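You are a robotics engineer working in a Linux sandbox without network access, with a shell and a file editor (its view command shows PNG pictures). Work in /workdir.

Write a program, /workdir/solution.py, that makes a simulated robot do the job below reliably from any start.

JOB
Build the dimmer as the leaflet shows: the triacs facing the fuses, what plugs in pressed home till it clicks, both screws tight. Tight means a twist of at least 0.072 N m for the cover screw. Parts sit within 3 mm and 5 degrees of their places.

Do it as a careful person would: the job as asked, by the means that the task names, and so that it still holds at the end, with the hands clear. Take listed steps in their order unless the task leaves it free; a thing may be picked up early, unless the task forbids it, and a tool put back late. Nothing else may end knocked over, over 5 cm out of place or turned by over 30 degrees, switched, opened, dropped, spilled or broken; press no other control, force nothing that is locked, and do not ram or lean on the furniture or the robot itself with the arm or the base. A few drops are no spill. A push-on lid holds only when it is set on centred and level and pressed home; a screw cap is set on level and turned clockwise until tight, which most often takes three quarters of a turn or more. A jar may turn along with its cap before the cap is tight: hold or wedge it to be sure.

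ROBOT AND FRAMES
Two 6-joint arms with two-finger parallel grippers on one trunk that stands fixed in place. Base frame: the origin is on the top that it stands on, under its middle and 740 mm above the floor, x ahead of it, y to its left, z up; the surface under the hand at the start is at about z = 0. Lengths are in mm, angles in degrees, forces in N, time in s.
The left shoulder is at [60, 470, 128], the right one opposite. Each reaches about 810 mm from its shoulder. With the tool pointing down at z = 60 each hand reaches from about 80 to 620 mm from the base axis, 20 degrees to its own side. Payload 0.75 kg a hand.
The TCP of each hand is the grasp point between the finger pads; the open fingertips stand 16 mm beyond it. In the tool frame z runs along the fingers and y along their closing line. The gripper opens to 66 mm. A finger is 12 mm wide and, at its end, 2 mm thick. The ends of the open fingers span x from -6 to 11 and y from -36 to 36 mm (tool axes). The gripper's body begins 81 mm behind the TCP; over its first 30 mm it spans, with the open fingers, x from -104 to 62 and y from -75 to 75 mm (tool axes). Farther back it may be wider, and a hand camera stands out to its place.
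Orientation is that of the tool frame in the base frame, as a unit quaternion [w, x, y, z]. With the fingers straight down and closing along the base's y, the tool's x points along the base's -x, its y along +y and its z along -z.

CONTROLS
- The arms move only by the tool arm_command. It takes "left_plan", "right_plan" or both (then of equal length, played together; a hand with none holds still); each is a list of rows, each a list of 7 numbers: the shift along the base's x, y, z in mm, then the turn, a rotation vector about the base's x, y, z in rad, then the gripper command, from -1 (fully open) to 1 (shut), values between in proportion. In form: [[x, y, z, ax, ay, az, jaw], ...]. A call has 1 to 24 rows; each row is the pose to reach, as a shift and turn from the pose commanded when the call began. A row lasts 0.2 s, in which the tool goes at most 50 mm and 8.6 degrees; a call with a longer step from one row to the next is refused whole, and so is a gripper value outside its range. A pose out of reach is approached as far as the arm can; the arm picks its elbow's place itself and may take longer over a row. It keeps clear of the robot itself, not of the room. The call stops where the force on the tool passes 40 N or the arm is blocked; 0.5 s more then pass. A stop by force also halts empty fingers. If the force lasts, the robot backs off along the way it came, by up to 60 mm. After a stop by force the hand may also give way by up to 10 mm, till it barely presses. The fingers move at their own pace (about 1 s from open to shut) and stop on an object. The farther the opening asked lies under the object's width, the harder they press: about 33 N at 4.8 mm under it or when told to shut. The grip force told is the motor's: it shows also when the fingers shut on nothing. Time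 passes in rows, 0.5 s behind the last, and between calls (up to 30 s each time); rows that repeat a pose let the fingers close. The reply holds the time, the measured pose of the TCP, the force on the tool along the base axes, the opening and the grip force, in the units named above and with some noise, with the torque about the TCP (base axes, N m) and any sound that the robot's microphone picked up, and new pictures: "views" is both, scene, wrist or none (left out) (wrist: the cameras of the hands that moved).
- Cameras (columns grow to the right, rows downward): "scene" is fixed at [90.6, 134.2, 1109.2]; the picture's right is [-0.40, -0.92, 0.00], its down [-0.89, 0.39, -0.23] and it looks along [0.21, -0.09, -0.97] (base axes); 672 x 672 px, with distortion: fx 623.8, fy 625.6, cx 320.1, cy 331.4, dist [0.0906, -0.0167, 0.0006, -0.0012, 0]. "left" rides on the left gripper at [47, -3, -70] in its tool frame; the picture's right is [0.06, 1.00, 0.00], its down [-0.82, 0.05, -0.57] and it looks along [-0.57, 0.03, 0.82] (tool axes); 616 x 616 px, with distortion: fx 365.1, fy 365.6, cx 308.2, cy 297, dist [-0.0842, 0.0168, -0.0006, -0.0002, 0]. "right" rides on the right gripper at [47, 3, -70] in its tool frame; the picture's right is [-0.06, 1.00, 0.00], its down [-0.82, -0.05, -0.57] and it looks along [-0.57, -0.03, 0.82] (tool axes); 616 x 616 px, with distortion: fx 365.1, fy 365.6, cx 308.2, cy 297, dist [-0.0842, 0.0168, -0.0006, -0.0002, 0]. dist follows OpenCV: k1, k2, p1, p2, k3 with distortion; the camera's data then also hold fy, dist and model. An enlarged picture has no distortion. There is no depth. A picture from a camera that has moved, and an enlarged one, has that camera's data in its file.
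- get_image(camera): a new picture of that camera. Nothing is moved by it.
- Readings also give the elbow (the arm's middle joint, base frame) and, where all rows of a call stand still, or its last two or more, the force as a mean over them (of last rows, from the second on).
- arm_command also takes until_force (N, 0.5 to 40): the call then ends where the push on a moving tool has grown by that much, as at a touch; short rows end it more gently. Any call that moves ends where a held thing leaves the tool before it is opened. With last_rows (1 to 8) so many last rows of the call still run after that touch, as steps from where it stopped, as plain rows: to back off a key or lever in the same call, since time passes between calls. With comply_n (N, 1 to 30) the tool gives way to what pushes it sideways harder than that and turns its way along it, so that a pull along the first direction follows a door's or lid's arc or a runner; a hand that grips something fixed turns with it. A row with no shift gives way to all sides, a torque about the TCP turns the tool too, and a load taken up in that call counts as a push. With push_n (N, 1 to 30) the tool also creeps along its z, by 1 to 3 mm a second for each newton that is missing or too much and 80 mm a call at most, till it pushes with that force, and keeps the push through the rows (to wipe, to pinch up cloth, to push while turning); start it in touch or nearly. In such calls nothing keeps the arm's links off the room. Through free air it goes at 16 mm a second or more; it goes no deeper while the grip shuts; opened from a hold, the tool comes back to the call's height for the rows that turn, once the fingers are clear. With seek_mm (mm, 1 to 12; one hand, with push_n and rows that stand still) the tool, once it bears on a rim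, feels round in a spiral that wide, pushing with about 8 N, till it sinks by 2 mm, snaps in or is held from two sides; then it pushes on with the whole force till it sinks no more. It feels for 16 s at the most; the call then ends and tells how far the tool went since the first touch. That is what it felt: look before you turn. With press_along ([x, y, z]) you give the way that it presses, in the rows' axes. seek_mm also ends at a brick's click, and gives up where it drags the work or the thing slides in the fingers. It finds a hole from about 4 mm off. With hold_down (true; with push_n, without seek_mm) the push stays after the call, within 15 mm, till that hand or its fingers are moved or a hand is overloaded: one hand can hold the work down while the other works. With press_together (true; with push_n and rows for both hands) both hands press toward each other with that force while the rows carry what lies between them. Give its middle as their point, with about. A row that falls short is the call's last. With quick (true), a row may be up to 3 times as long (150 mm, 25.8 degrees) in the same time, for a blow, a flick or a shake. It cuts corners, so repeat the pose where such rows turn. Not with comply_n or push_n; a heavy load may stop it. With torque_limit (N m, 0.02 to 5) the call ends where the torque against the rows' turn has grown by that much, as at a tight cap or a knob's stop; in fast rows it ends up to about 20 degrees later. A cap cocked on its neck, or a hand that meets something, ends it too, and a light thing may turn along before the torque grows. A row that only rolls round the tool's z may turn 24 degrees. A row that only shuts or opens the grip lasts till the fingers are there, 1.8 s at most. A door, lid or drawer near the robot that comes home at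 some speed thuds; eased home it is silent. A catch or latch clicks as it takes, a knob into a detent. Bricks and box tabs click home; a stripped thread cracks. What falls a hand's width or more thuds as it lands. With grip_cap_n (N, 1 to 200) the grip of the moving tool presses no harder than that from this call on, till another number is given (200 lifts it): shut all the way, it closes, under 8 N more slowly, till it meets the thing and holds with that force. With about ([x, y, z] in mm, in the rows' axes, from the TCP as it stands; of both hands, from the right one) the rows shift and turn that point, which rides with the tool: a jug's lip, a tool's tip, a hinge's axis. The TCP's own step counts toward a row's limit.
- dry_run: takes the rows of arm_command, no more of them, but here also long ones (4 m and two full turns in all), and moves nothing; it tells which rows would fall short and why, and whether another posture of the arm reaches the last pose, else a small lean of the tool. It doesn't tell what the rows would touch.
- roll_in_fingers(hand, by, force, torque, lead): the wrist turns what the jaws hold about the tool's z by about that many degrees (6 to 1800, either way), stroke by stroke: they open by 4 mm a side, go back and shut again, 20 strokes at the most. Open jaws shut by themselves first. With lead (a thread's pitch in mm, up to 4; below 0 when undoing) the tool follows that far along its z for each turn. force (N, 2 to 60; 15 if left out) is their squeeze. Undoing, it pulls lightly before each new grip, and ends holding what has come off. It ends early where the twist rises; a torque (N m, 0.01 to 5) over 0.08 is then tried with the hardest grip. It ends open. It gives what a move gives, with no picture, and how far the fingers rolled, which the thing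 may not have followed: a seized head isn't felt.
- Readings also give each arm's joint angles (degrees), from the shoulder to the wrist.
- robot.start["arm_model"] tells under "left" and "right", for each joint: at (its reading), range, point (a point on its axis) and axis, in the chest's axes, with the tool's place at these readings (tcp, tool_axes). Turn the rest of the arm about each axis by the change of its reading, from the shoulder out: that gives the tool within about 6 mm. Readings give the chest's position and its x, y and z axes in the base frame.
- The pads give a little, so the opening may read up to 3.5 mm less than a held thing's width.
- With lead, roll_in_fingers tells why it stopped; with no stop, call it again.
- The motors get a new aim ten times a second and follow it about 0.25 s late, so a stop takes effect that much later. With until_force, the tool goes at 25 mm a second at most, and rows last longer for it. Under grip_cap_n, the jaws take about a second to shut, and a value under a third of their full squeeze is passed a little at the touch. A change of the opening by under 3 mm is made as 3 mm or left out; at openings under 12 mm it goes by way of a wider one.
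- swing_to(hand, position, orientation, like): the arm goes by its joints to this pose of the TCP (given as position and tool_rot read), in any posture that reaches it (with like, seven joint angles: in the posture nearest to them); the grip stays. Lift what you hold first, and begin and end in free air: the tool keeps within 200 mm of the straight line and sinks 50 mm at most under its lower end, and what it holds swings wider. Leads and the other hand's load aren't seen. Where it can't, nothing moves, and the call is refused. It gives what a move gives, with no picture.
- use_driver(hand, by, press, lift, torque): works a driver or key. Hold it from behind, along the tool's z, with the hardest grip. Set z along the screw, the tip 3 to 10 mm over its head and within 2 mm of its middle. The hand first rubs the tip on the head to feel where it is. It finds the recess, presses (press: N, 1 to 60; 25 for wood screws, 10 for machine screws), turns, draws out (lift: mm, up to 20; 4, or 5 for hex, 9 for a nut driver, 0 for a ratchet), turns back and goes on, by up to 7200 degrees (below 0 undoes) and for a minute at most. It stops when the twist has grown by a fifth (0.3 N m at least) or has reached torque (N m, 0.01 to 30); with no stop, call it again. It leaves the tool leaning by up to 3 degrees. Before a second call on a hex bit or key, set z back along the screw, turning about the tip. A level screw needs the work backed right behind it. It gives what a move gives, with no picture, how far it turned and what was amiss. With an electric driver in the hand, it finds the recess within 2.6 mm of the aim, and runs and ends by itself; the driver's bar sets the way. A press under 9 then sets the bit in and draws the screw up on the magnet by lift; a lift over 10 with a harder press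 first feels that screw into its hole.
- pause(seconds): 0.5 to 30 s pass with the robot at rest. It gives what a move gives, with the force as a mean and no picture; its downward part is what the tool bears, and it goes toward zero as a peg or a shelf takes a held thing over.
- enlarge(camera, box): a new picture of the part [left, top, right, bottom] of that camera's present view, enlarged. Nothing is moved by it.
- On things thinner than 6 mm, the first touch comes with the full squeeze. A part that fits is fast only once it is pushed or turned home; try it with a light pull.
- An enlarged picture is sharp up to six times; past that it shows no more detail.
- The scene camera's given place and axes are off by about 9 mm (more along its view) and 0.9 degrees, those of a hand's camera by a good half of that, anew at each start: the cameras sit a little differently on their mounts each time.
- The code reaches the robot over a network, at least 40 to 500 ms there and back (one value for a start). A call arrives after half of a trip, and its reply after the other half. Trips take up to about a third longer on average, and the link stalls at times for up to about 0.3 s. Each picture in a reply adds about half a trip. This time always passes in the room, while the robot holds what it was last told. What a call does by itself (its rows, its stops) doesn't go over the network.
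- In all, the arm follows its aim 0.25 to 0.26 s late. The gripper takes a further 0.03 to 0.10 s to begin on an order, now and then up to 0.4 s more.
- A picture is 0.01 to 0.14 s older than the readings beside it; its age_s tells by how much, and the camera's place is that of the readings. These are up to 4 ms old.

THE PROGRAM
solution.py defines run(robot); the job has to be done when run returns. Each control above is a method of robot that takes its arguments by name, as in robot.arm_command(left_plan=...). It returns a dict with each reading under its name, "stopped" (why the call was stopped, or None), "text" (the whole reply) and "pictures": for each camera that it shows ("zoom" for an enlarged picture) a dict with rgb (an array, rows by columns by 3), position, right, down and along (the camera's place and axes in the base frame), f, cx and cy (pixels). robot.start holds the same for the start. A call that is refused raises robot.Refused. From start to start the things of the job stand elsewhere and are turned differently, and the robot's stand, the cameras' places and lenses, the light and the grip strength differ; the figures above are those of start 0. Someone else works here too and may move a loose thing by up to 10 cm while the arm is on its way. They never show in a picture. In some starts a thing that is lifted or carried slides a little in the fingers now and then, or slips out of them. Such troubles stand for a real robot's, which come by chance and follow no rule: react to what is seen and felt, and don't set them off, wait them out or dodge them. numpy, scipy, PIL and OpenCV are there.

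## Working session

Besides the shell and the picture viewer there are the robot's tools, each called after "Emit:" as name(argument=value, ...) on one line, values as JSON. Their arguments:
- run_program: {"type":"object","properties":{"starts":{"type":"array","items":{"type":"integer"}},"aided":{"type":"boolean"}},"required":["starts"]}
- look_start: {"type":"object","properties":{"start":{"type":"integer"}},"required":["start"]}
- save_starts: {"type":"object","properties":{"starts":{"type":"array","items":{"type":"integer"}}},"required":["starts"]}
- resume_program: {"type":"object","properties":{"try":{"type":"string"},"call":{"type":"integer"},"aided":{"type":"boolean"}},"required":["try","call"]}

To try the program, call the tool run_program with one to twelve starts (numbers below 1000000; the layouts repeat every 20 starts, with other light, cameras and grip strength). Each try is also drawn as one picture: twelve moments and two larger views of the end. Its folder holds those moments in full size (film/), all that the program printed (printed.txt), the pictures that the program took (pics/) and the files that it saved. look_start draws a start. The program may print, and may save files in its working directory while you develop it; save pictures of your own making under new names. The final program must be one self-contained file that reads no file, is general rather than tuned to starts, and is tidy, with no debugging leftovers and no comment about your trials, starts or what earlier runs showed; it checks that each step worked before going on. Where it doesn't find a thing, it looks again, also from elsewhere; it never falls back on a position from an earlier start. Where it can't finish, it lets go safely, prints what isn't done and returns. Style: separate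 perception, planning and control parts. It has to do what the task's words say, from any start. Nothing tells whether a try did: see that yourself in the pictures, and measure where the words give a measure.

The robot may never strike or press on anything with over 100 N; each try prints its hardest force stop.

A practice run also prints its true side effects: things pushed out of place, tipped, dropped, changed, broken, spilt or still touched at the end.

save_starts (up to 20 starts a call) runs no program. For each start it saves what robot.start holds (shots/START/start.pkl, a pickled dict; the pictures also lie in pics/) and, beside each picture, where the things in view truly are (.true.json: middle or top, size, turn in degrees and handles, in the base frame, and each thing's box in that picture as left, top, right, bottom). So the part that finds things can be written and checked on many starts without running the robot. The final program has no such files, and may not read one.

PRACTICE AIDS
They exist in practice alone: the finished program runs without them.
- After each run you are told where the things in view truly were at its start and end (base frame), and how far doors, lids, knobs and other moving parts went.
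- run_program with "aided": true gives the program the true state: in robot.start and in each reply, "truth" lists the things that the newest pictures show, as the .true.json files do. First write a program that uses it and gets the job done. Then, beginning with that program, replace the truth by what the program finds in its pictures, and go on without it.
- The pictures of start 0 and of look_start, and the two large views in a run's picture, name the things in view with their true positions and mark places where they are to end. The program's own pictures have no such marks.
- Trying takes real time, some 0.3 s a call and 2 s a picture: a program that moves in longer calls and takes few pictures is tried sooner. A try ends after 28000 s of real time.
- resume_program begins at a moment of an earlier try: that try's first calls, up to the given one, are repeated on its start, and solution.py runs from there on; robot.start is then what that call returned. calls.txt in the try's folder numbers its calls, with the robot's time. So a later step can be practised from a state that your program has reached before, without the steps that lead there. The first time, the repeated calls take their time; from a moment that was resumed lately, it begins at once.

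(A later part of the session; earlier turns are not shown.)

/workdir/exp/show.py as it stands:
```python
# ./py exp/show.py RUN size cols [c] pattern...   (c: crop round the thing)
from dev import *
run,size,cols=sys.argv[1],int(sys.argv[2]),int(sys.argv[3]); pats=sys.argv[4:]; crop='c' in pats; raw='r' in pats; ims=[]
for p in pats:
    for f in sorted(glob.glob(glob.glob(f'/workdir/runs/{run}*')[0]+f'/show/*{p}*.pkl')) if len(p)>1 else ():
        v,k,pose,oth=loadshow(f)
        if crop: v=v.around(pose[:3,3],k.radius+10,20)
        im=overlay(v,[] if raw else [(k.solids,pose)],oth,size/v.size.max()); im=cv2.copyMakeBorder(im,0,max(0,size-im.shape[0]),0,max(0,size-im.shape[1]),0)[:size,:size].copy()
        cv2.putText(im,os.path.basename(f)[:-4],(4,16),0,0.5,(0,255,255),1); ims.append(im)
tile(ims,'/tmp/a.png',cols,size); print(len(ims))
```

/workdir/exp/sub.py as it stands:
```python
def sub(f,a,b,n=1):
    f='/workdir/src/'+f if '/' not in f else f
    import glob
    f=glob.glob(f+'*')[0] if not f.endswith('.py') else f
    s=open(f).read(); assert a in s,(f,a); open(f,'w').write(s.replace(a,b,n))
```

```bash
cd /workdir && for r in 023 024; do ./lg $r | awk '/SEAT 1 /,/SEAT 3/' | cut -c1-150; done; grep -h "heard" runs/0[23]*/log.txt | sed -E 's/^\[[0-9]+\|[0-9]+\] //' | sort | uniq -c;  ./py exp/show.py 024 500 4 c held seated
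```

```text
[97|194] SEAT 1 fuse
[97|194] MOVE fuse [346.62 454.86 10.8] cost 37 lean 10 18 True
[100|201] measure fuse 0.68 26 0.83 [0.13 0.01 -0.4] [0.01 -0.85 -0.97]
[104|212] at grasp [-0.18 -0.66 -0.08 0.02 0.25 -0.09] [-0.3 -1.2 4.7]
[105|214] gripped 8.6 9.6 33.0
[109|225] held fuse 0.57 35 [-3.55 0.27 3.17 -0.03 3.05 -0.08]
[109|225] carrier board 0.78 592 [-0.8 -0.84 0.36 -0. 0.06 0.1]
[114|239] lowered 6.6 [0.21 0.17 7.17] [0.4 -0.9 2.6]
[115|241] lowered -0.7 [0.01 -0.11 3.07] [-0.1 -0.3 9.1]
[116|243] pressed 10 [-0.87 0.07 1.9] [-1.39 0.73 12.03]
[117|245] pressed 18 [-1.67 0.28 -0.16] [1.81 -1.41 15.11]
[118|247] pressed 26 [-1.67 0.39 -0.29] [-0.95 0.17 22.38]
[119|249] pressed 32 [-1.77 0.4 -0.39] [-0.32 -0.25 27.39]
[120|251] eased [-1.87 0.49 -0.16] [3.73 -2.27 8.8]
[121|251] held fuse 0.68 27 [-0.38 -0.38 -2.57 0.21 -12.78 0.79]
[124|255] carrier board 0.78 542 [-0.01 0.31 0.37 -0.25 0.03 0.22]
[124|255] seated 0.63 [0.39 -2.03 -0.6 -0.18 -1.39 1.36]
[124|255] CHECKPOINT 124
[124|255] SEAT 2 fuse
[124|255] MOVE fuse [302.74 450.35 10.8] cost 19 lean 0 15 True
[127|265] measure fuse 0.84 43 0.9 [0.13 0.02 0.37] [-0.48 -1.23 -1.39]
[129|270] at grasp [0.72 0.31 -0.47 -0.17 -0.25 0.03] [-0.5 -0.6 8.2]
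[130|272] gripped 8.8 9.6 33.4
[134|280] held fuse 0.74 39 [0.62 0.06 -1.27 0.01 2.43 0.23]
[134|280] carrier board 0.76 661 [0.41 -0.44 0.29 -0.12 0.02 -0.2]
[139|294] lowered 6.6 [-0.01 1.03 7.86] [0.1 0. 2.5]
[140|296] lowered -0.7 [-0.28 0.52 1.35] [-1.9 2.8 5.8]
[141|298] pressed 10 [-0.28 0.39 0.92] [-2.67 1.79 13.52]
[142|300] arm_command heard: snap
[142|300] pressed 18 [-0.37 0.68 1.03] [3.06 -2.61 21.03]
[143|302] pressed 26 [-0.57 0.78 0.02] [1.73 -1.84 23.75]
[144|304] pressed 32 [-0.87 0.79 -0.51] [1.07 -1.47 29.97]
[145|306] eased [-1.16 0.37 0.03] [-3.2 2.5 3.94]
[146|306] held fuse 0.8 35 [-0.55 -0.12 -1.35 -0.01 0.15 -0.17]
[149|311] carrier board 0.76 581 [0.02 1.2 0.47 -0.26 0.13 0.06]
[149|311] seated 0.79 [0.42 -2.16 1.39 0.27 0.82 -0.17]
[149|311] CHECKPOINT 149
[149|311] SEAT 3 choke
[97|0] SEAT 1 fuse
[97|0] MOVE fuse [346.62 454.86 10.8] cost 37 lean 10 18 True
[100|201] measure fuse 0.78 97 0.83 [0.12 0.01 -0.23] [0.36 -0.57 -0.71]
[102|206] at grasp [0.94 -0.04 -0.05 0.19 0.08 -0.17] [0.7 0.6 4.1]
[103|208] gripped 8.6 9.6 33.0
[107|220] held fuse 0.69 87 [-0.39 0. 0.11 -0.08 0.86 -0.4]
[107|220] carrier board 0.78 504 [-0.94 -0.53 0.39 -0.29 0.08 0.31]
[109|226] lowered -0.8 [-0.39 -0.05 2.45] [-0.7 -0.6 10.]
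[110|228] pressed 12 [-0.1 -0.39 -0.71] [2.06 -1.71 12.56]
[111|230] pressed 20 [-0.1 -0.28 -2.01] [2.53 -2.4 21.06]
[112|232] pressed 26 [-0.2 -0.28 -2.21] [2.69 -2.33 24.13]
[113|234] pressed 32 [-0.49 0.1 -3.48] [2.36 -3.01 25.92]
[115|253] arm_command the left tool went since the first touch: [-0.1, -4.1, -2.7]
[115|253] sought [-0.99 -4.21 -3.52] [0.44 0.15 10.55]
[118|257] carrier board 0.78 515 [1.71 0.16 0.5 -0.24 0.01 0.08]
[118|257] seated 0.8 [-1.18 -0.24 -1.63 0.2 -0.33 0.22]
[118|257] CHECKPOINT 118
[118|257] SEAT 2 fuse
[118|257] MOVE fuse [302.74 450.35 10.8] cost 14 lean 0 23 True
[121|267] measure fuse 0.65 85 0.91 [0.13 0.02 1.78] [0.7 0.28 -1.24]
[123|272] at grasp [0.88 0.17 -0.45 0.3 0.14 0.06] [-0.4 -0.5 6.1]
[124|274] gripped 8.8 9.6 32.8
[128|282] held fuse 0.7 97 [0.29 -0.15 0. -0. 0.05 0.47]
[128|282] carrier board 0.73 507 [0.62 -0.61 0.13 -0.29 0.04 -0.58]
[131|291] lowered -0.8 [-0.21 0.27 -1.44] [1.1 -1.2 3.2]
[132|293] arm_command heard: snap
[132|293] pressed 12 [-0.09 0.07 -0.38] [1.74 -1.58 16.39]
[136|299] carrier board 0.8 553 [-0.19 0.86 0.33 -0.29 0.12 0.21]
[136|299] seated 0.77 [-0.29 0.03 0.6 0.22 1.81 0.03]
[136|299] CHECKPOINT 136
[136|299] SEAT 3 choke
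     10 arm_command heard: snap
8
```

View /tmp/a.png

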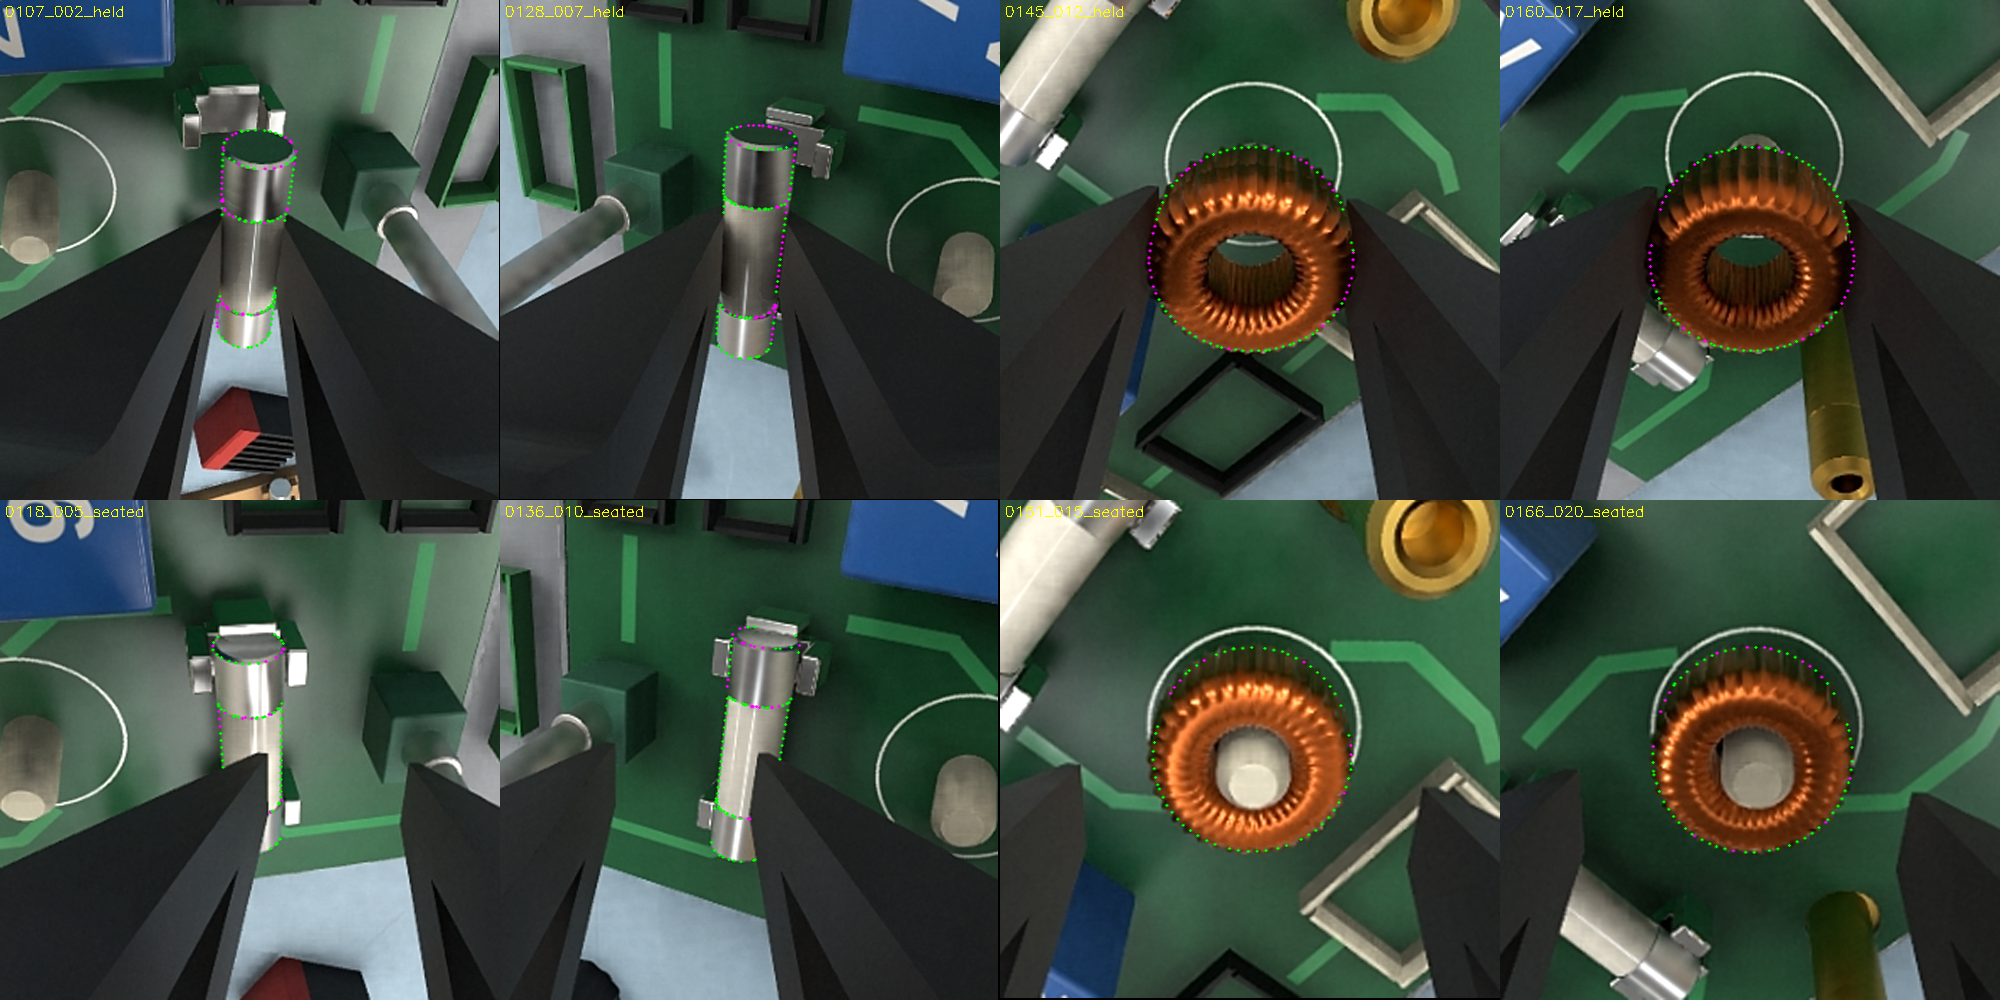

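```bash
cd /workdir && ls && ls src exp && wc -l src/* && cat build res lg py sub.py
```

```text
all_src.py
bak
build
cfg.json
exp
lg
mosaic.py
pics
py
res
runs
shots
solution.py
src
start0
exp:
bundle.py
dev.py
e1.py
e10.py
e11.py
e12.py
e13.py
e14.py
e2.py
e20.py
e21.py
e22.py
e23.py
e24.py
e25.py
e26.py
e27.py
e28.py
e29.py
e3.py
e30.py
e4.py
e5.py
e6.py
e7.py
e8.py
e9.py
go.py
harness.py
lib0.py
plan.py
show.py
sub.py
t_base.py
t_cal.py
t_cal2.py
t_cal3.py
t_cal4.py
t_cal5.py
t_cov.py
t_cov2.py
t_detect.py
t_drv.py
t_drv2.py
t_drv3.py
t_fit.py
t_model.py
t_plan.py
t_sag.py
t_stock.py
t_twin.py

src:
a_geometry.py
b_solids.py
c_models.py
d_kinematics.py
e_fitting.py
f_finding.py
g_calibration.py
h_world.py
i_planning.py
j_arm.py
k_looking.py
l_skills.py
m_job.py
  125 src/a_geometry.py
  129 src/b_solids.py
  205 src/c_models.py
   51 src/d_kinematics.py
  224 src/e_fitting.py
  221 src/f_finding.py
   54 src/g_calibration.py
   86 src/h_world.py
  257 src/i_planning.py
  185 src/j_arm.py
   78 src/k_looking.py
  153 src/l_skills.py
   48 src/m_job.py
 1816 total
#!/bin/bash
# ./build [experiment files...]  -> solution.py
cd /workdir; cat src/[a-z]_*.py "$@" > solution.py; python3 -m pyflakes solution.py 2>/dev/null; python3 -c "import ast;ast.parse(open('/workdir/solution.py').read())"
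#!/bin/bash
# ./res RUNDIR CALL SEATS  -> cfg + build
cd /workdir; echo "{\"ck\":\"$1/ck_$2.pkl\",\"seats\":[$3]}" > cfg.json; [ "$1" = - ] && echo "{\"seats\":[$3]}" > cfg.json; ./build exp/harness.py exp/${4:-go}.py
#!/bin/bash
# ./lg RUN [exclude-regex]
grep -vE "cand|    app${2:+|$2}" /workdir/runs/$1*/log.txt | sed -E 's/ +/ /g; s/\[ /[/g; s/ \]/]/g' | cut -c1-200
#!/bin/bash
cd /workdir; PYTHONPATH=$PYTHONPATH:/workdir/exp exec python3 "$@"cat: sub.py: No such file or directory
```

```bash
cd /workdir && cat src/a_* src/b_* src/c_* src/d_*
```

```text
import collections
import copy
import functools
import itertools
import math

import cv2
import numpy as np
from scipy.optimize import least_squares
from scipy.spatial import ConvexHull
from scipy.spatial.transform import Rotation


# ======================================================================================
# Geometry: poses are 4x4 matrices, lengths mm, angles degrees unless named otherwise
# ======================================================================================

UP = np.array([0.0, 0.0, 1.0])


def shift(x=0.0, y=0.0, z=0.0):
    pose = np.eye(4)
    pose[:3, 3] = x, y, z
    return pose


def _turn(i, j, degrees):
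    pose = np.eye(4)
    c, s = math.cos(math.radians(degrees)), math.sin(math.radians(degrees))
    pose[i, i], pose[i, j], pose[j, i], pose[j, j] = c, -s, s, c
    return pose


def rot_x(degrees):
    return _turn(1, 2, degrees)


def rot_y(degrees):
    return _turn(2, 0, degrees)


def rot_z(degrees):
    return _turn(0, 1, degrees)


def frame(rotation, position):
    pose = np.eye(4)
    pose[:3, :3], pose[:3, 3] = rotation, position
    return pose


def inverse(pose):
    return frame(pose[:3, :3].T, -pose[:3, :3].T @ pose[:3, 3])


def apply(pose, points):
    return np.asarray(points, float) @ pose[:3, :3].T + pose[:3, 3]


def from_twist(twist):
    """Pose from a shift (mm) and a rotation vector (rad)."""
    return frame(cv2.Rodrigues(np.array(twist[3:], float))[0], twist[:3])


def to_twist(pose):
    return np.r_[pose[:3, 3], Rotation.from_matrix(pose[:3, :3]).as_rotvec()]


def moved(pose, offset):
    """The pose shifted along the axes of its parent frame."""
    return shift(*offset) @ pose


def turned(pose, rotation, pivot):
    """The pose turned about a point, both given in its parent frame."""
    return shift(*pivot) @ rotation @ shift(*-np.asarray(pivot, float)) @ pose


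def blend(a, b, share):
    turn = Rotation.from_matrix(b[:3, :3] @ a[:3, :3].T).as_rotvec()
    return frame(cv2.Rodrigues(turn * share)[0] @ a[:3, :3], a[:3, 3] + share * (b[:3, 3] - a[:3, 3]))


def gap(a, b):
    """Distance and angle between two poses."""
    twist = to_twist(inverse(a) @ b)
    return norm(twist[:3]), math.degrees(norm(twist[3:]))


def norm(vector):
    return float(np.linalg.norm(vector))


def unit(vector):
    return np.asarray(vector, float) / (norm(vector) + 1e-12)


def angle_between(a, b):
    return math.degrees(math.acos(np.clip(unit(a) @ unit(b), -1.0, 1.0)))


def heading(vector):
    return math.degrees(math.atan2(vector[1], vector[0]))


def wrap(degrees):
    return (degrees + 180.0) % 360.0 - 180.0


def aligning(a, b):
    """The smallest rotation that takes direction a to direction b."""
    axis = unit(np.cross(unit(a), unit(b)))
    return from_twist(np.r_[0, 0, 0, axis * math.radians(angle_between(a, b))])


def levelled(pose, like):
    """A pose with its height and tilt taken from another."""
    turn = heading((pose[:3, :3] @ like[:3, :3].T)[:, 0])
    return frame(rot_z(turn)[:3, :3] @ like[:3, :3], (*pose[:2, 3], like[2, 3]))


def spread(mm, degrees):
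    """Standard deviations of a pose as a twist; each argument is one number or three."""
    return np.r_[np.ones(3) * mm, np.radians(np.ones(3) * degrees)]


# ======================================================================================
# Shapes: every thing is a union of coloured convex solids
# ======================================================================================

class Solid:
    """A convex solid with its face planes and edges.

    `fit` says whether its edges are exact enough to measure a pose by, `solid` whether it is an obstacle,
    `shiny` whether it mirrors its surroundings, so that its brightness can't be foreseen.
    """

    def __init__(self, points, colour=(0, 0, 0), fit=True, solid=True, shiny=False):
        self.points = np.asarray(points, float)
        self.colour, self.fit, self.solid, self.shiny = np.array(colour, float), fit, solid, shiny
        hull = ConvexHull(self.points)
        _, first = np.unique(np.round(hull.equations, 5) + 0.0, axis=0, return_index=True)
        self.planes = hull.equations[first]
        self.centre = (self.points.min(0) + self.points.max(0)) / 2
        self.radius = np.linalg.norm(self.points - self.centre, axis=1).max()
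        edges = []
        for i, others in enumerate(hull.neighbors):
            for k, j in enumerate(others):
                a, b = hull.equations[i, :3], hull.equations[j, :3]
                if i < j and a @ b < 1 - 1e-7:
                    p, q = self.points[np.delete(hull.simplices[i], k)]
                    edges.append(np.r_[p, q, a, b, a @ b < 0.82])
        self.edges = np.array(edges)

    def skin(self, spacing):
        """Points about evenly spread over the surface, its corners and edges included."""
        points = []
        for a, b, c in self.points[ConvexHull(self.points).simplices]:
            n = math.ceil(max(norm(b - a), norm(c - a), norm(c - b)) / spacing)
            i, j = np.triu_indices(n + 1)
            points.append(a + (b - a) * (i / n)[:, None] + (c - a) * ((n - j) / n)[:, None])
        points = np.vstack([self.points, *points])
        _, first = np.unique(np.floor(points / (0.8 * spacing)), axis=0, return_index=True)
        return points[np.union1d(first, np.arange(len(self.points)))]


class Shape(list):
    """The solids of one thing, with their bounding spheres and the edges that a pose may be measured by."""

    def __init__(self, solids):
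        super().__init__(solids)
        self.centres, self.radii = np.array([solid.centre for solid in self]), np.array([solid.radius for solid in self])
        self.edges = np.vstack([solid.edges for solid in self if solid.fit])

    def within(self, apex, axis, angle):
        """The solids that may reach into a cone."""
        offsets = self.centres - apex
        distances = np.linalg.norm(offsets, axis=1)
        aside = np.arccos(np.clip(offsets @ axis / distances, -1, 1)) - np.arcsin(np.minimum(self.radii / distances, 1))
        return itertools.compress(self, (aside < angle) | (self.radii > distances))


def slab(levels, colour, x=0.0, y=0.0, **options):
    """A solid of rectangular section; each level is (z, length along x, width along y)."""
    return Solid([(x + i * a / 2, y + j * b / 2, z) for z, a, b in levels for i in (-1, 1) for j in (-1, 1)],
                 colour, **options)


def box(length, width, bottom, top, colour, x=0.0, y=0.0, **options):
    return slab([(bottom, length, width), (top, length, width)], colour, x, y, **options)


def lathe(levels, colour, x=0.0, y=0.0, sides=24, **options):
    """A solid of revolution about z; each level is (z, radius)."""
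    turns = np.arange(sides) * 2 * math.pi / sides
    return Solid([(x + r * math.cos(t), y + r * math.sin(t), z) for z, r in levels for t in turns],
                 colour, **options)


def rod(radius, bottom, top, colour, x=0.0, y=0.0, **options):
    return lathe([(bottom, radius), (top, radius)], colour, x, y, **options)


def stripe(a, b, width, z, colour):
    """A printed line from a to b on a level face."""
    a, b = np.array(a, float), np.array(b, float)
    side = unit([a[1] - b[1], b[0] - a[0]]) * width / 2
    return Solid([(*(p + s * side), z + h) for p in (a, b) for s in (-1, 1) for h in (-0.02, 0.02)],
                 colour, solid=False)


def socket(length, width, bottom, height, colour, x, y):
    """Four walls with flared lips round an opening."""
    profile = [(0, 0), (1.9, 0), (1.9, height), (1.6, height), (0, height - 2)]
    walls = []
    for s in (-1, 1):
        walls.append([(x + e * (length / 2 + 1.9), y + s * (width / 2 + u), bottom + h)
                      for u, h in profile for e in (-1, 1)])
        walls.append([(x + s * (length / 2 + u), y + e * (width / 2 + 1.9), bottom + h)
                      for u, h in profile for e in (-1, 1)])
    return [Solid(wall, colour) for wall in walls]


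def cast(origin, rays, scene):
    """Depth, colour, shine and owner (index into the scene, -1 for none) of what each unit ray meets first.

    The scene is a list of (shape, pose).
    """
    depth = np.full(len(rays), np.inf)
    colour = np.tile(np.array(TABLE, float), (len(rays), 1))
    shiny, owner = np.zeros(len(rays), bool), np.full(len(rays), -1)
    axis = unit(rays.sum(0))
    angle = math.acos(np.clip((rays @ axis).min(initial=1.0), -1, 1))
    for index, (solids, pose) in enumerate(scene):
        start, ways = apply(inverse(pose), origin), rays @ pose[:3, :3]
        for solid in solids.within(start, axis @ pose[:3, :3], angle):
            to_centre = solid.centre - start
            along = ways @ to_centre
            near = np.flatnonzero(to_centre @ to_centre - along ** 2 < solid.radius ** 2)
            if not len(near):
                continue
            height = solid.planes[:, :3] @ start + solid.planes[:, 3]
            slope = ways[near] @ solid.planes[:, :3].T
            slope[np.abs(slope) < 1e-9] = 1e-9
            reach = -height / slope
            entries = np.where(slope < 0, reach, -np.inf)
            face = entries.argmax(1)
            enter = entries.max(1)
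            hit = (enter < np.where(slope > 0, reach, np.inf).min(1)) & (enter > 0) & (enter < depth[near])
            rise = solid.planes[face[hit], :3] @ pose[2, :3]
            depth[near[hit]], shiny[near[hit]], owner[near[hit]] = enter[hit], solid.shiny, index
            colour[near[hit]] = solid.colour * (0.62 + 0.38 * np.clip(rise, -0.4, 1.0))[:, None]
    return depth, colour, shiny, owner

# ======================================================================================
# The dimmer: its parts, and where the leaflet puts them (x right, y back, z up as assembled)
# ======================================================================================

TABLE, BLACK, GREY, STEEL = (122, 143, 157), (30, 30, 32), (128, 132, 137), (120, 118, 117)
WHITE, IVORY, BEIGE, CARD = (195, 195, 188), (185, 175, 150), (192, 190, 173), (165, 130, 90)
RED, ORANGE, COPPER, BRASS, RUBBER = (154, 53, 49), (195, 114, 48), (160, 82, 35), (200, 155, 55), (52, 50, 47)
YELLOW, GREEN, PCB, TRACE, BLUE = (178, 150, 47), (60, 122, 75), (42, 80, 55), (60, 122, 78), (58, 91, 146)

PLATE_TOP = 8.0
BOARD_BOTTOM = PLATE_TOP + 7.0
BOARD_THICKNESS = 1.6
COVER_HEIGHT = 52.0
CHAMFER = 1.0
SIDES = (-1, 1)


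class Kind:
    """A sort of thing.

    keys: colours that give it away in a picture, each with the middle and the breadth of its patch.
    ups: the directions of its own frame that can point up when it rests, the usual one first.
    turns: how many turns about its z leave it looking the same (0: any); flips: whether it has no top end.
    twins: turns that leave its outline alike, so that only a close look tells them apart.
    pinch: the point to take it by; spans: its width there along each own axis that the fingers may close along.
    """

    def __init__(self, name, solids, keys=(), ups=((0, 0, 1),), turns=1, flips=False, twins=(),
                 pinch=(0, 0, 0), spans=None):
        self.name, self.solids, self.keys, self.turns, self.flips = name, Shape(solids), keys, turns, flips
        self.pinch, self.spans = np.array(pinch, float), spans
        self.corners = np.vstack([solid.points for solid in solids])
        self.corners = self.corners[ConvexHull(self.corners).vertices]
        self.radius = np.linalg.norm(self.corners, axis=1).max()
        self.rests = [self.resting(rot_x(180) if up[2] == -1 else aligning(up, UP)) for up in ups]
        count = turns or 48
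        self.symmetries = [rot_z(360 * k / count) @ rot_x(flip) for k in range(count) for flip in (0, 180)[:1 + flips]]
        self.twins = [np.eye(4), *twins]
        self.skin = np.vstack([solid.skin(max(3.0, self.radius / 16)) for solid in solids if solid.solid])

    def span(self, hold):
        """Its width between the fingers, given its pose in the hand."""
        return self.spans[np.abs(hold[1, :len(self.spans)]).argmax()]

    def resting(self, pose, level=0.0):
        """The pose lowered or raised until the thing stands on the level."""
        return moved(pose, (level - apply(pose, self.corners)[:, 2].min()) * UP)


def base_shape():
    top = PLATE_TOP
    solids = [box(196, 172, top - 3, top, GREY, 0, -14), box(195, 171, 0, top - 3, GREY, 0, -14, fit=False)]
    for s in SIDES:
        solids += [box(170, 3.3, top - 1, top + 5, GREY, 0, s * 67.2, fit=False),
                   box(3.3, 120, top - 1, top + 5, GREY, s * 93.2, 0, fit=False),
                   lathe([(top, 4.5), (top + 48.5, 4.5), (top + 50, 3.3)], BRASS, s * 80),
                   rod(6.8, top - 1, BOARD_BOTTOM, BRASS, s * 80),
                   *socket(30.6, 14.6, top, 6, GREEN, s * 47, -86.9)]
    return solids + [rod(4, top - 1, BOARD_BOTTOM, BRASS, x, y) for x in (-60, 0, 60) for y in (-55, 0, 55)]


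def board_shape():
    top = BOARD_THICKNESS
    solids = [box(178, 126, 0, top, PCB), box(30, 26.5, 1, 27.2, BLUE, 0, 3), *socket(28.7, 20.6, top, 5, BLACK, 0, 46),
              *socket(26.7, 11.6, top, 4, BLACK, 0, -28), *socket(26.7, 11.6, top, 4, BLACK, 0, -50)]
    for s in SIDES:
        x = s * 47
        solids += [*socket(26.6, 18.6, top, 5.3, IVORY, x, 46),
                   lathe([(1, 4.5), (14.7, 4.5), (17.7, 3)], IVORY, x, 12),
                   box(13.6, 13.6, 1, 14.2, (45, 85, 65), x, -50), rod(4, 1, 21, STEEL, x, -50), rod(3, 1, 62, STEEL, x, -50),
                   rod(6, top - 0.02, top + 0.02, TABLE, s * 80, solid=False)]
        for a, b in (((26, -12), (26, 4)), ((69, 20), (69, 33)), ((76, -58), (76, -30)),
                     ((18, 46), (30, 46)), ((18, -50), (36, -50))):
            solids.append(stripe((s * a[0], a[1]), (s * b[0], b[1]), 2.7, top, TRACE))
        for end in SIDES:
            solids += [box(5.5, 15, 1, 14, STEEL, x + end * 14.5, -22, fit=False),
                       box(1.2, 8, 1, 9.5, STEEL, x + end * 20.2, -22, fit=False)]
    return solids


def cover_shape():
    top = COVER_HEIGHT
    solids = [box(196, 144, 0, top, BEIGE), box(77.5, 12.8, 70, 79.7, BLACK)]
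    for s in SIDES:
        solids += [box(8, 12.8, top - 1, 70, BLACK, s * 34.75), rod(3.3, top - 0.02, top + 0.02, BLACK, s * 80, solid=False),
                   rod(5.05, top - 0.02, top + 0.02, BLACK, s * 47, -50, solid=False)]
        solids += [stripe((s * 25.2, y), (s * 68.8, y), 2.05, top, BLACK) for y in 20.1 + 5.54 * np.arange(5)]
    return solids


def plug(length, width, height, colour, top=None):
    """A block about its middle, chamfered at the foot."""
    foot = -height / 2
    return slab([(foot, length - 2 * CHAMFER, width - 2 * CHAMFER), (foot + CHAMFER, length, width),
                 (-foot if top is None else top, length, width)], colour)


def triac_shape():
    fins = [box(1.5, 12, -9, 17, BLACK, x, 3) for x in np.linspace(-12.25, 12.25, 7)]
    stubs = [box(1.5, 4, -9, 17, BLACK, s * x, -7) for s in SIDES for x in (8.2, 12.25)]
    return [plug(26, 18, 34, RED, -9), box(26, 2.4, -9, 17, BLACK, 0, -4), *fins, *stubs]


def terminal_shape():
    windows = [box(4.8, 0.2, 0.0, 4.8, BLACK, x, s * 7, solid=False) for x in (-9, 0, 9) for s in SIDES]
    screws = [rod(2.3, 10.4, 10.7, STEEL, x, solid=False, shiny=True) for x in (-9, 0, 9)]
    return [plug(30, 14, 21, GREEN), *windows, *screws]


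def holder_shape():
    posts = [box(3, 6, 1, 9.3, CARD, s * 22 + e * 7.5, y) for s in SIDES for e in SIDES for y in (-11.8, 11.8)]
    return [box(74, 30, 0, 5.8, CARD), *posts]


def block_shape():
    return [box(70, 30, 0, 10, CARD), *(rod(2.6, 9.98, 10.02, BLACK, s * 20, solid=False) for s in SIDES)]


def driver_shape():
    return [lathe([(-102, 0.8), (-99, 2.7), (-86, 2.9)], BLACK), rod(3, -86, 2, STEEL, shiny=True),
            lathe([(1.8, 6), (3, 9), (5.6, 11.4), (10.5, 12.5), (25.5, 11.7)], YELLOW),
            lathe([(25.5, 11.7), (34, 13.4), (44, 14.9), (54, 15.5), (87, 15.8)], RUBBER),
            lathe([(87, 15.8), (92, 15.8), (96.5, 14.5), (100, 11.5), (102.5, 6)], YELLOW)]


FACES = ((0, 1, 0), (0, -1, 0), (0, 0, 1), (1, 0, 0), (-1, 0, 0), (0, 0, -1))
HALF_TURNS = (rot_x(180), rot_y(180), rot_z(180))

BASE = Kind("base", base_shape(), [(GREY, (0, -14, PLATE_TOP), 175)])
BOARD = Kind("board", board_shape(), [(BLUE, (0, 3, 22), 32)], pinch=(0, 3, 15), spans=(30, 26.5))
COVER = Kind("cover", cover_shape(), [(BLACK, (0, 0, 76), 38)], pinch=(0, 0, 72), spans=(None, 12))
HOLDER = Kind("fuse holder", holder_shape(), [(CARD, (0, 0, 5), 46)], turns=2, pinch=(0, 0, 3), spans=(None, 30))
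BLOCK = Kind("screw block", block_shape(), [(CARD, (0, 0, 9), 48)], turns=2)
FUSE = Kind("fuse", [rod(4.8, -10, 10, WHITE), *(rod(5, *sorted((s * 10, s * 19)), STEEL, shiny=True) for s in SIDES)],
            [(WHITE, (0, 0, 0), 16)], [(1, 0, 0)], 0, True, spans=(9.6, 9.6))
CHOKE = Kind("choke", [lathe([(s * z, r) for z, r in ((3.6, 12.7), (5.1, 12.3), (6.15, 11.2), (6.5, 9.8)) for s in SIDES], COPPER),
                       rod(5.5, -6.52, 6.52, (55, 48, 45), fit=False, solid=False, shiny=True)],
             [(COPPER, (0, 0, 0), 23)], [(0, 0, 1), (1, 0, 0)], 0, True, spans=(25.4, 25.4))
CAPACITOR = Kind("capacitor", [plug(26, 11, 20, YELLOW)],
                 [(YELLOW, (0, 0, 0), 24)], [FACES[k] for k in (0, 2, 3, 5)], 2, twins=HALF_TURNS[:1],
                 pinch=(0, 0, 3), spans=(26, 11, 20))
RELAY = Kind("relay", [plug(28, 20, 28, ORANGE)],
             [(ORANGE, (0, 0, 0), 31)], [FACES[k] for k in (0, 2, 3, 5)], 2, twins=map(rot_y, (90, 180, 270)),
             pinch=(0, 0, 4), spans=(28, 20, 28))
TRIAC = Kind("triac", triac_shape(), [(RED, (0, 0, -13), 20)], FACES, twins=HALF_TURNS[2:],
             pinch=(0, 0, 4), spans=(26, 18, 34))
TERMINAL = Kind("terminal block", terminal_shape(),
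                [(GREEN, (0, 0, 0), 27)], [FACES[k] for k in (0, 2, 3, 5)], 2, twins=HALF_TURNS[:1],
                pinch=(0, 0, 3.5), spans=(30, 14, 21))
SCREW = Kind("screw", [lathe([(0, 4.5), (2.7, 4.5), (4, 3)], STEEL, shiny=True),
                       lathe([(-12, 1.6), (-11, 2.3), (0, 2.3)], STEEL, shiny=True)],
             [(STEEL, (0, 0, -2), 9.5)], [(0.978, 0, 0.208), (0, 0, -1)], 0, pinch=(0, 0, 1.4), spans=(9, 9))
KNOB = Kind("knob", [lathe([(-9, 12.2), (8, 12.2), (8.8, 11.2)], BLACK), rod(9.2, 8.7, 8.9, ORANGE, solid=False)],
            [(ORANGE, (0, 0, 9), 16), (BLACK, (0, 0, 0), 23)], [(0, 0, 1), (1, 0, 0), (0, 0, -1)], 0, spans=(24.6, 24.6))
DRIVER = Kind("screwdriver", driver_shape(), [(RUBBER, (0, 0, 56), 44)], [(0.997, 0, 0.076)], 0,
              pinch=(0, 0, 72), spans=(32, 32))


def finger_shape(opening):
    """Both fingers in the tool's frame: the wedges and the heels behind them."""
    solids = []
    for s in SIDES:
        wedge = [(x, y, 16) for x in (-1.4, 8.6) for y in (0, 1.5)] + [(x, y, -36) for x in (-19.8, 19.3) for y in (5.1, 24.2)]
        heel = [(x, y, z) for z, xs in ((-33, (-19, 19)), (-42, (-27, 27)), (-65, (-22, 22))) for x in xs for y in (5, 25)]
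        for points, exact in ((wedge, True), (heel, False)):
            solids.append(Solid([(x, s * (opening / 2 + y), z) for x, y, z in points], (38, 38, 38), fit=exact))
    return Shape(solids)


def hand_shape():
    """The gripper behind its fingers: rail, motor and wrist, hand camera, and the bracket opposite it."""
    bracket = [(-25, -108), (-50, -103), (-88, -88), (-104, -96), (-104, -118), (-70, -135), (-25, -128)]
    return [box(48, 150, -92, -65, BLACK), box(56, 64, -225, -92, BLACK), box(42, 16, -88, -68, BLACK, 42),
            Solid([(x, y, z) for x, z in bracket for y in (-24, 24)])]



class Seat:
    """Where a kind of thing belongs on its carrier.

    entry: how far above that it first meets its guides; steepest: how far the hand may lean to fit it;
    clicks: whether it has to be pressed home.
    """

    def __init__(self, kind, carrier, pose, entry, steepest, clicks=False):
        self.kind, self.carrier, self.pose = kind, carrier, pose
        self.entry, self.steepest, self.clicks = entry, steepest, clicks
        self.thing = None


def leaflet():
    """The seats in the leaflet's order."""
    top = BOARD_THICKNESS
    return [Seat(BOARD, BASE, shift(z=BOARD_BOTTOM), 43, 36),
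            *(Seat(FUSE, BOARD, shift(s * 47, -22, top + 9) @ rot_y(90), 7, 24, True) for s in SIDES),
            *(Seat(CHOKE, BOARD, shift(s * 47, 12, top + 6.5), 16, 31) for s in SIDES),
            *(Seat(CAPACITOR, BOARD, shift(0, y, top + 10), 4, 16, True) for y in (-28, -50)),
            Seat(RELAY, BOARD, shift(0, 46, top + 14), 5, 16, True),
            *(Seat(TRIAC, BOARD, shift(s * 47, 46, top + 17), 5.3, 16, True) for s in SIDES),
            *(Seat(TERMINAL, BASE, shift(s * 47, -86.9, PLATE_TOP + 10.5), 6, 16, True) for s in SIDES),
            Seat(COVER, BASE, shift(z=PLATE_TOP), 19, 21),
            *(Seat(SCREW, COVER, shift(s * 80, 0, COVER_HEIGHT + 7), 5, 46) for s in SIDES),
            *(Seat(KNOB, COVER, shift(s * 47, -50, COVER_HEIGHT + 10), 14, 16, True) for s in SIDES)]


# ======================================================================================
# Kinematics of one arm (waist, shoulder, elbow, forearm roll, wrist pitch, wrist roll)
# ======================================================================================

UPPER_ARM, UPPER_ARM_BEND, FOREARM, HAND_LENGTH = 305.85, 11.227, 300.0, 199.7
SHOULDERS = {"left": np.array([60.0, 470.0, 128.0]), "right": np.array([60.0, -470.0, 128.0])}
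LOWEST = np.array([-170.0, -98.0, 46.0, -165.0, 14.0, -168.0])
HIGHEST = np.array([170.0, 67.0, 172.0, 165.0, 120.0, 168.0])
WRIST_TO_TOOL = shift(HAND_LENGTH) @ rot_y(90)


def links(side, joints):
    """Poses of the waist, the elbow, the wrist and the tool."""
    waist = shift(*SHOULDERS[side]) @ rot_z(joints[0])
    elbow = waist @ rot_y(joints[1] + UPPER_ARM_BEND) @ shift(z=UPPER_ARM) @ rot_y(joints[2] - 90 - UPPER_ARM_BEND)
    wrist = elbow @ shift(FOREARM) @ rot_x(joints[3]) @ rot_y(joints[4])
    return waist, elbow, wrist, wrist @ rot_x(joints[5]) @ WRIST_TO_TOOL


def forward(side, joints):
    return links(side, joints)[3]


def backward(side, pose):
    """The elbow-up joint angles that give a tool pose, or None if it is out of reach."""
    x, y, z = pose[:3, 3] - HAND_LENGTH * pose[:3, 2] - SHOULDERS[side]
    out, far = math.hypot(x, y), math.sqrt(x * x + y * y + z * z)
    cosine = (UPPER_ARM ** 2 + far ** 2 - FOREARM ** 2) / (2 * UPPER_ARM * far)
    if abs(cosine) > 1:
        return None
    lean = math.atan2(out, z) - math.acos(cosine)
    pitch = math.degrees(math.atan2(UPPER_ARM * math.cos(lean) - z, out - UPPER_ARM * math.sin(lean)))
    waist, shoulder = math.degrees(math.atan2(y, x)), math.degrees(lean) - UPPER_ARM_BEND
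    m = (rot_z(waist) @ rot_y(pitch))[:3, :3].T @ pose[:3, :3] @ WRIST_TO_TOOL[:3, :3].T
    wrist = math.atan2(m[1, 0], -m[2, 0]), math.acos(max(-1.0, min(1.0, m[0, 0]))), math.atan2(m[0, 1], m[0, 2])
    return np.r_[waist, shoulder, pitch + 90 - shoulder, np.degrees(wrist)]


def allowed(joints):
    return joints is not None and bool(((joints > LOWEST) & (joints < HIGHEST)).all())


def jacobian(side, joints):
    """Shift (mm) and turn (rad) of the tool, in base axes, for one degree of each joint."""
    pose, columns = forward(side, joints), []
    for nudge in np.eye(6) * 0.01:
        other = forward(side, joints + nudge)
        columns.append(np.r_[other[:3, 3] - pose[:3, 3], to_twist(other @ inverse(pose))[3:]] / 0.01)
    return np.array(columns).T
```

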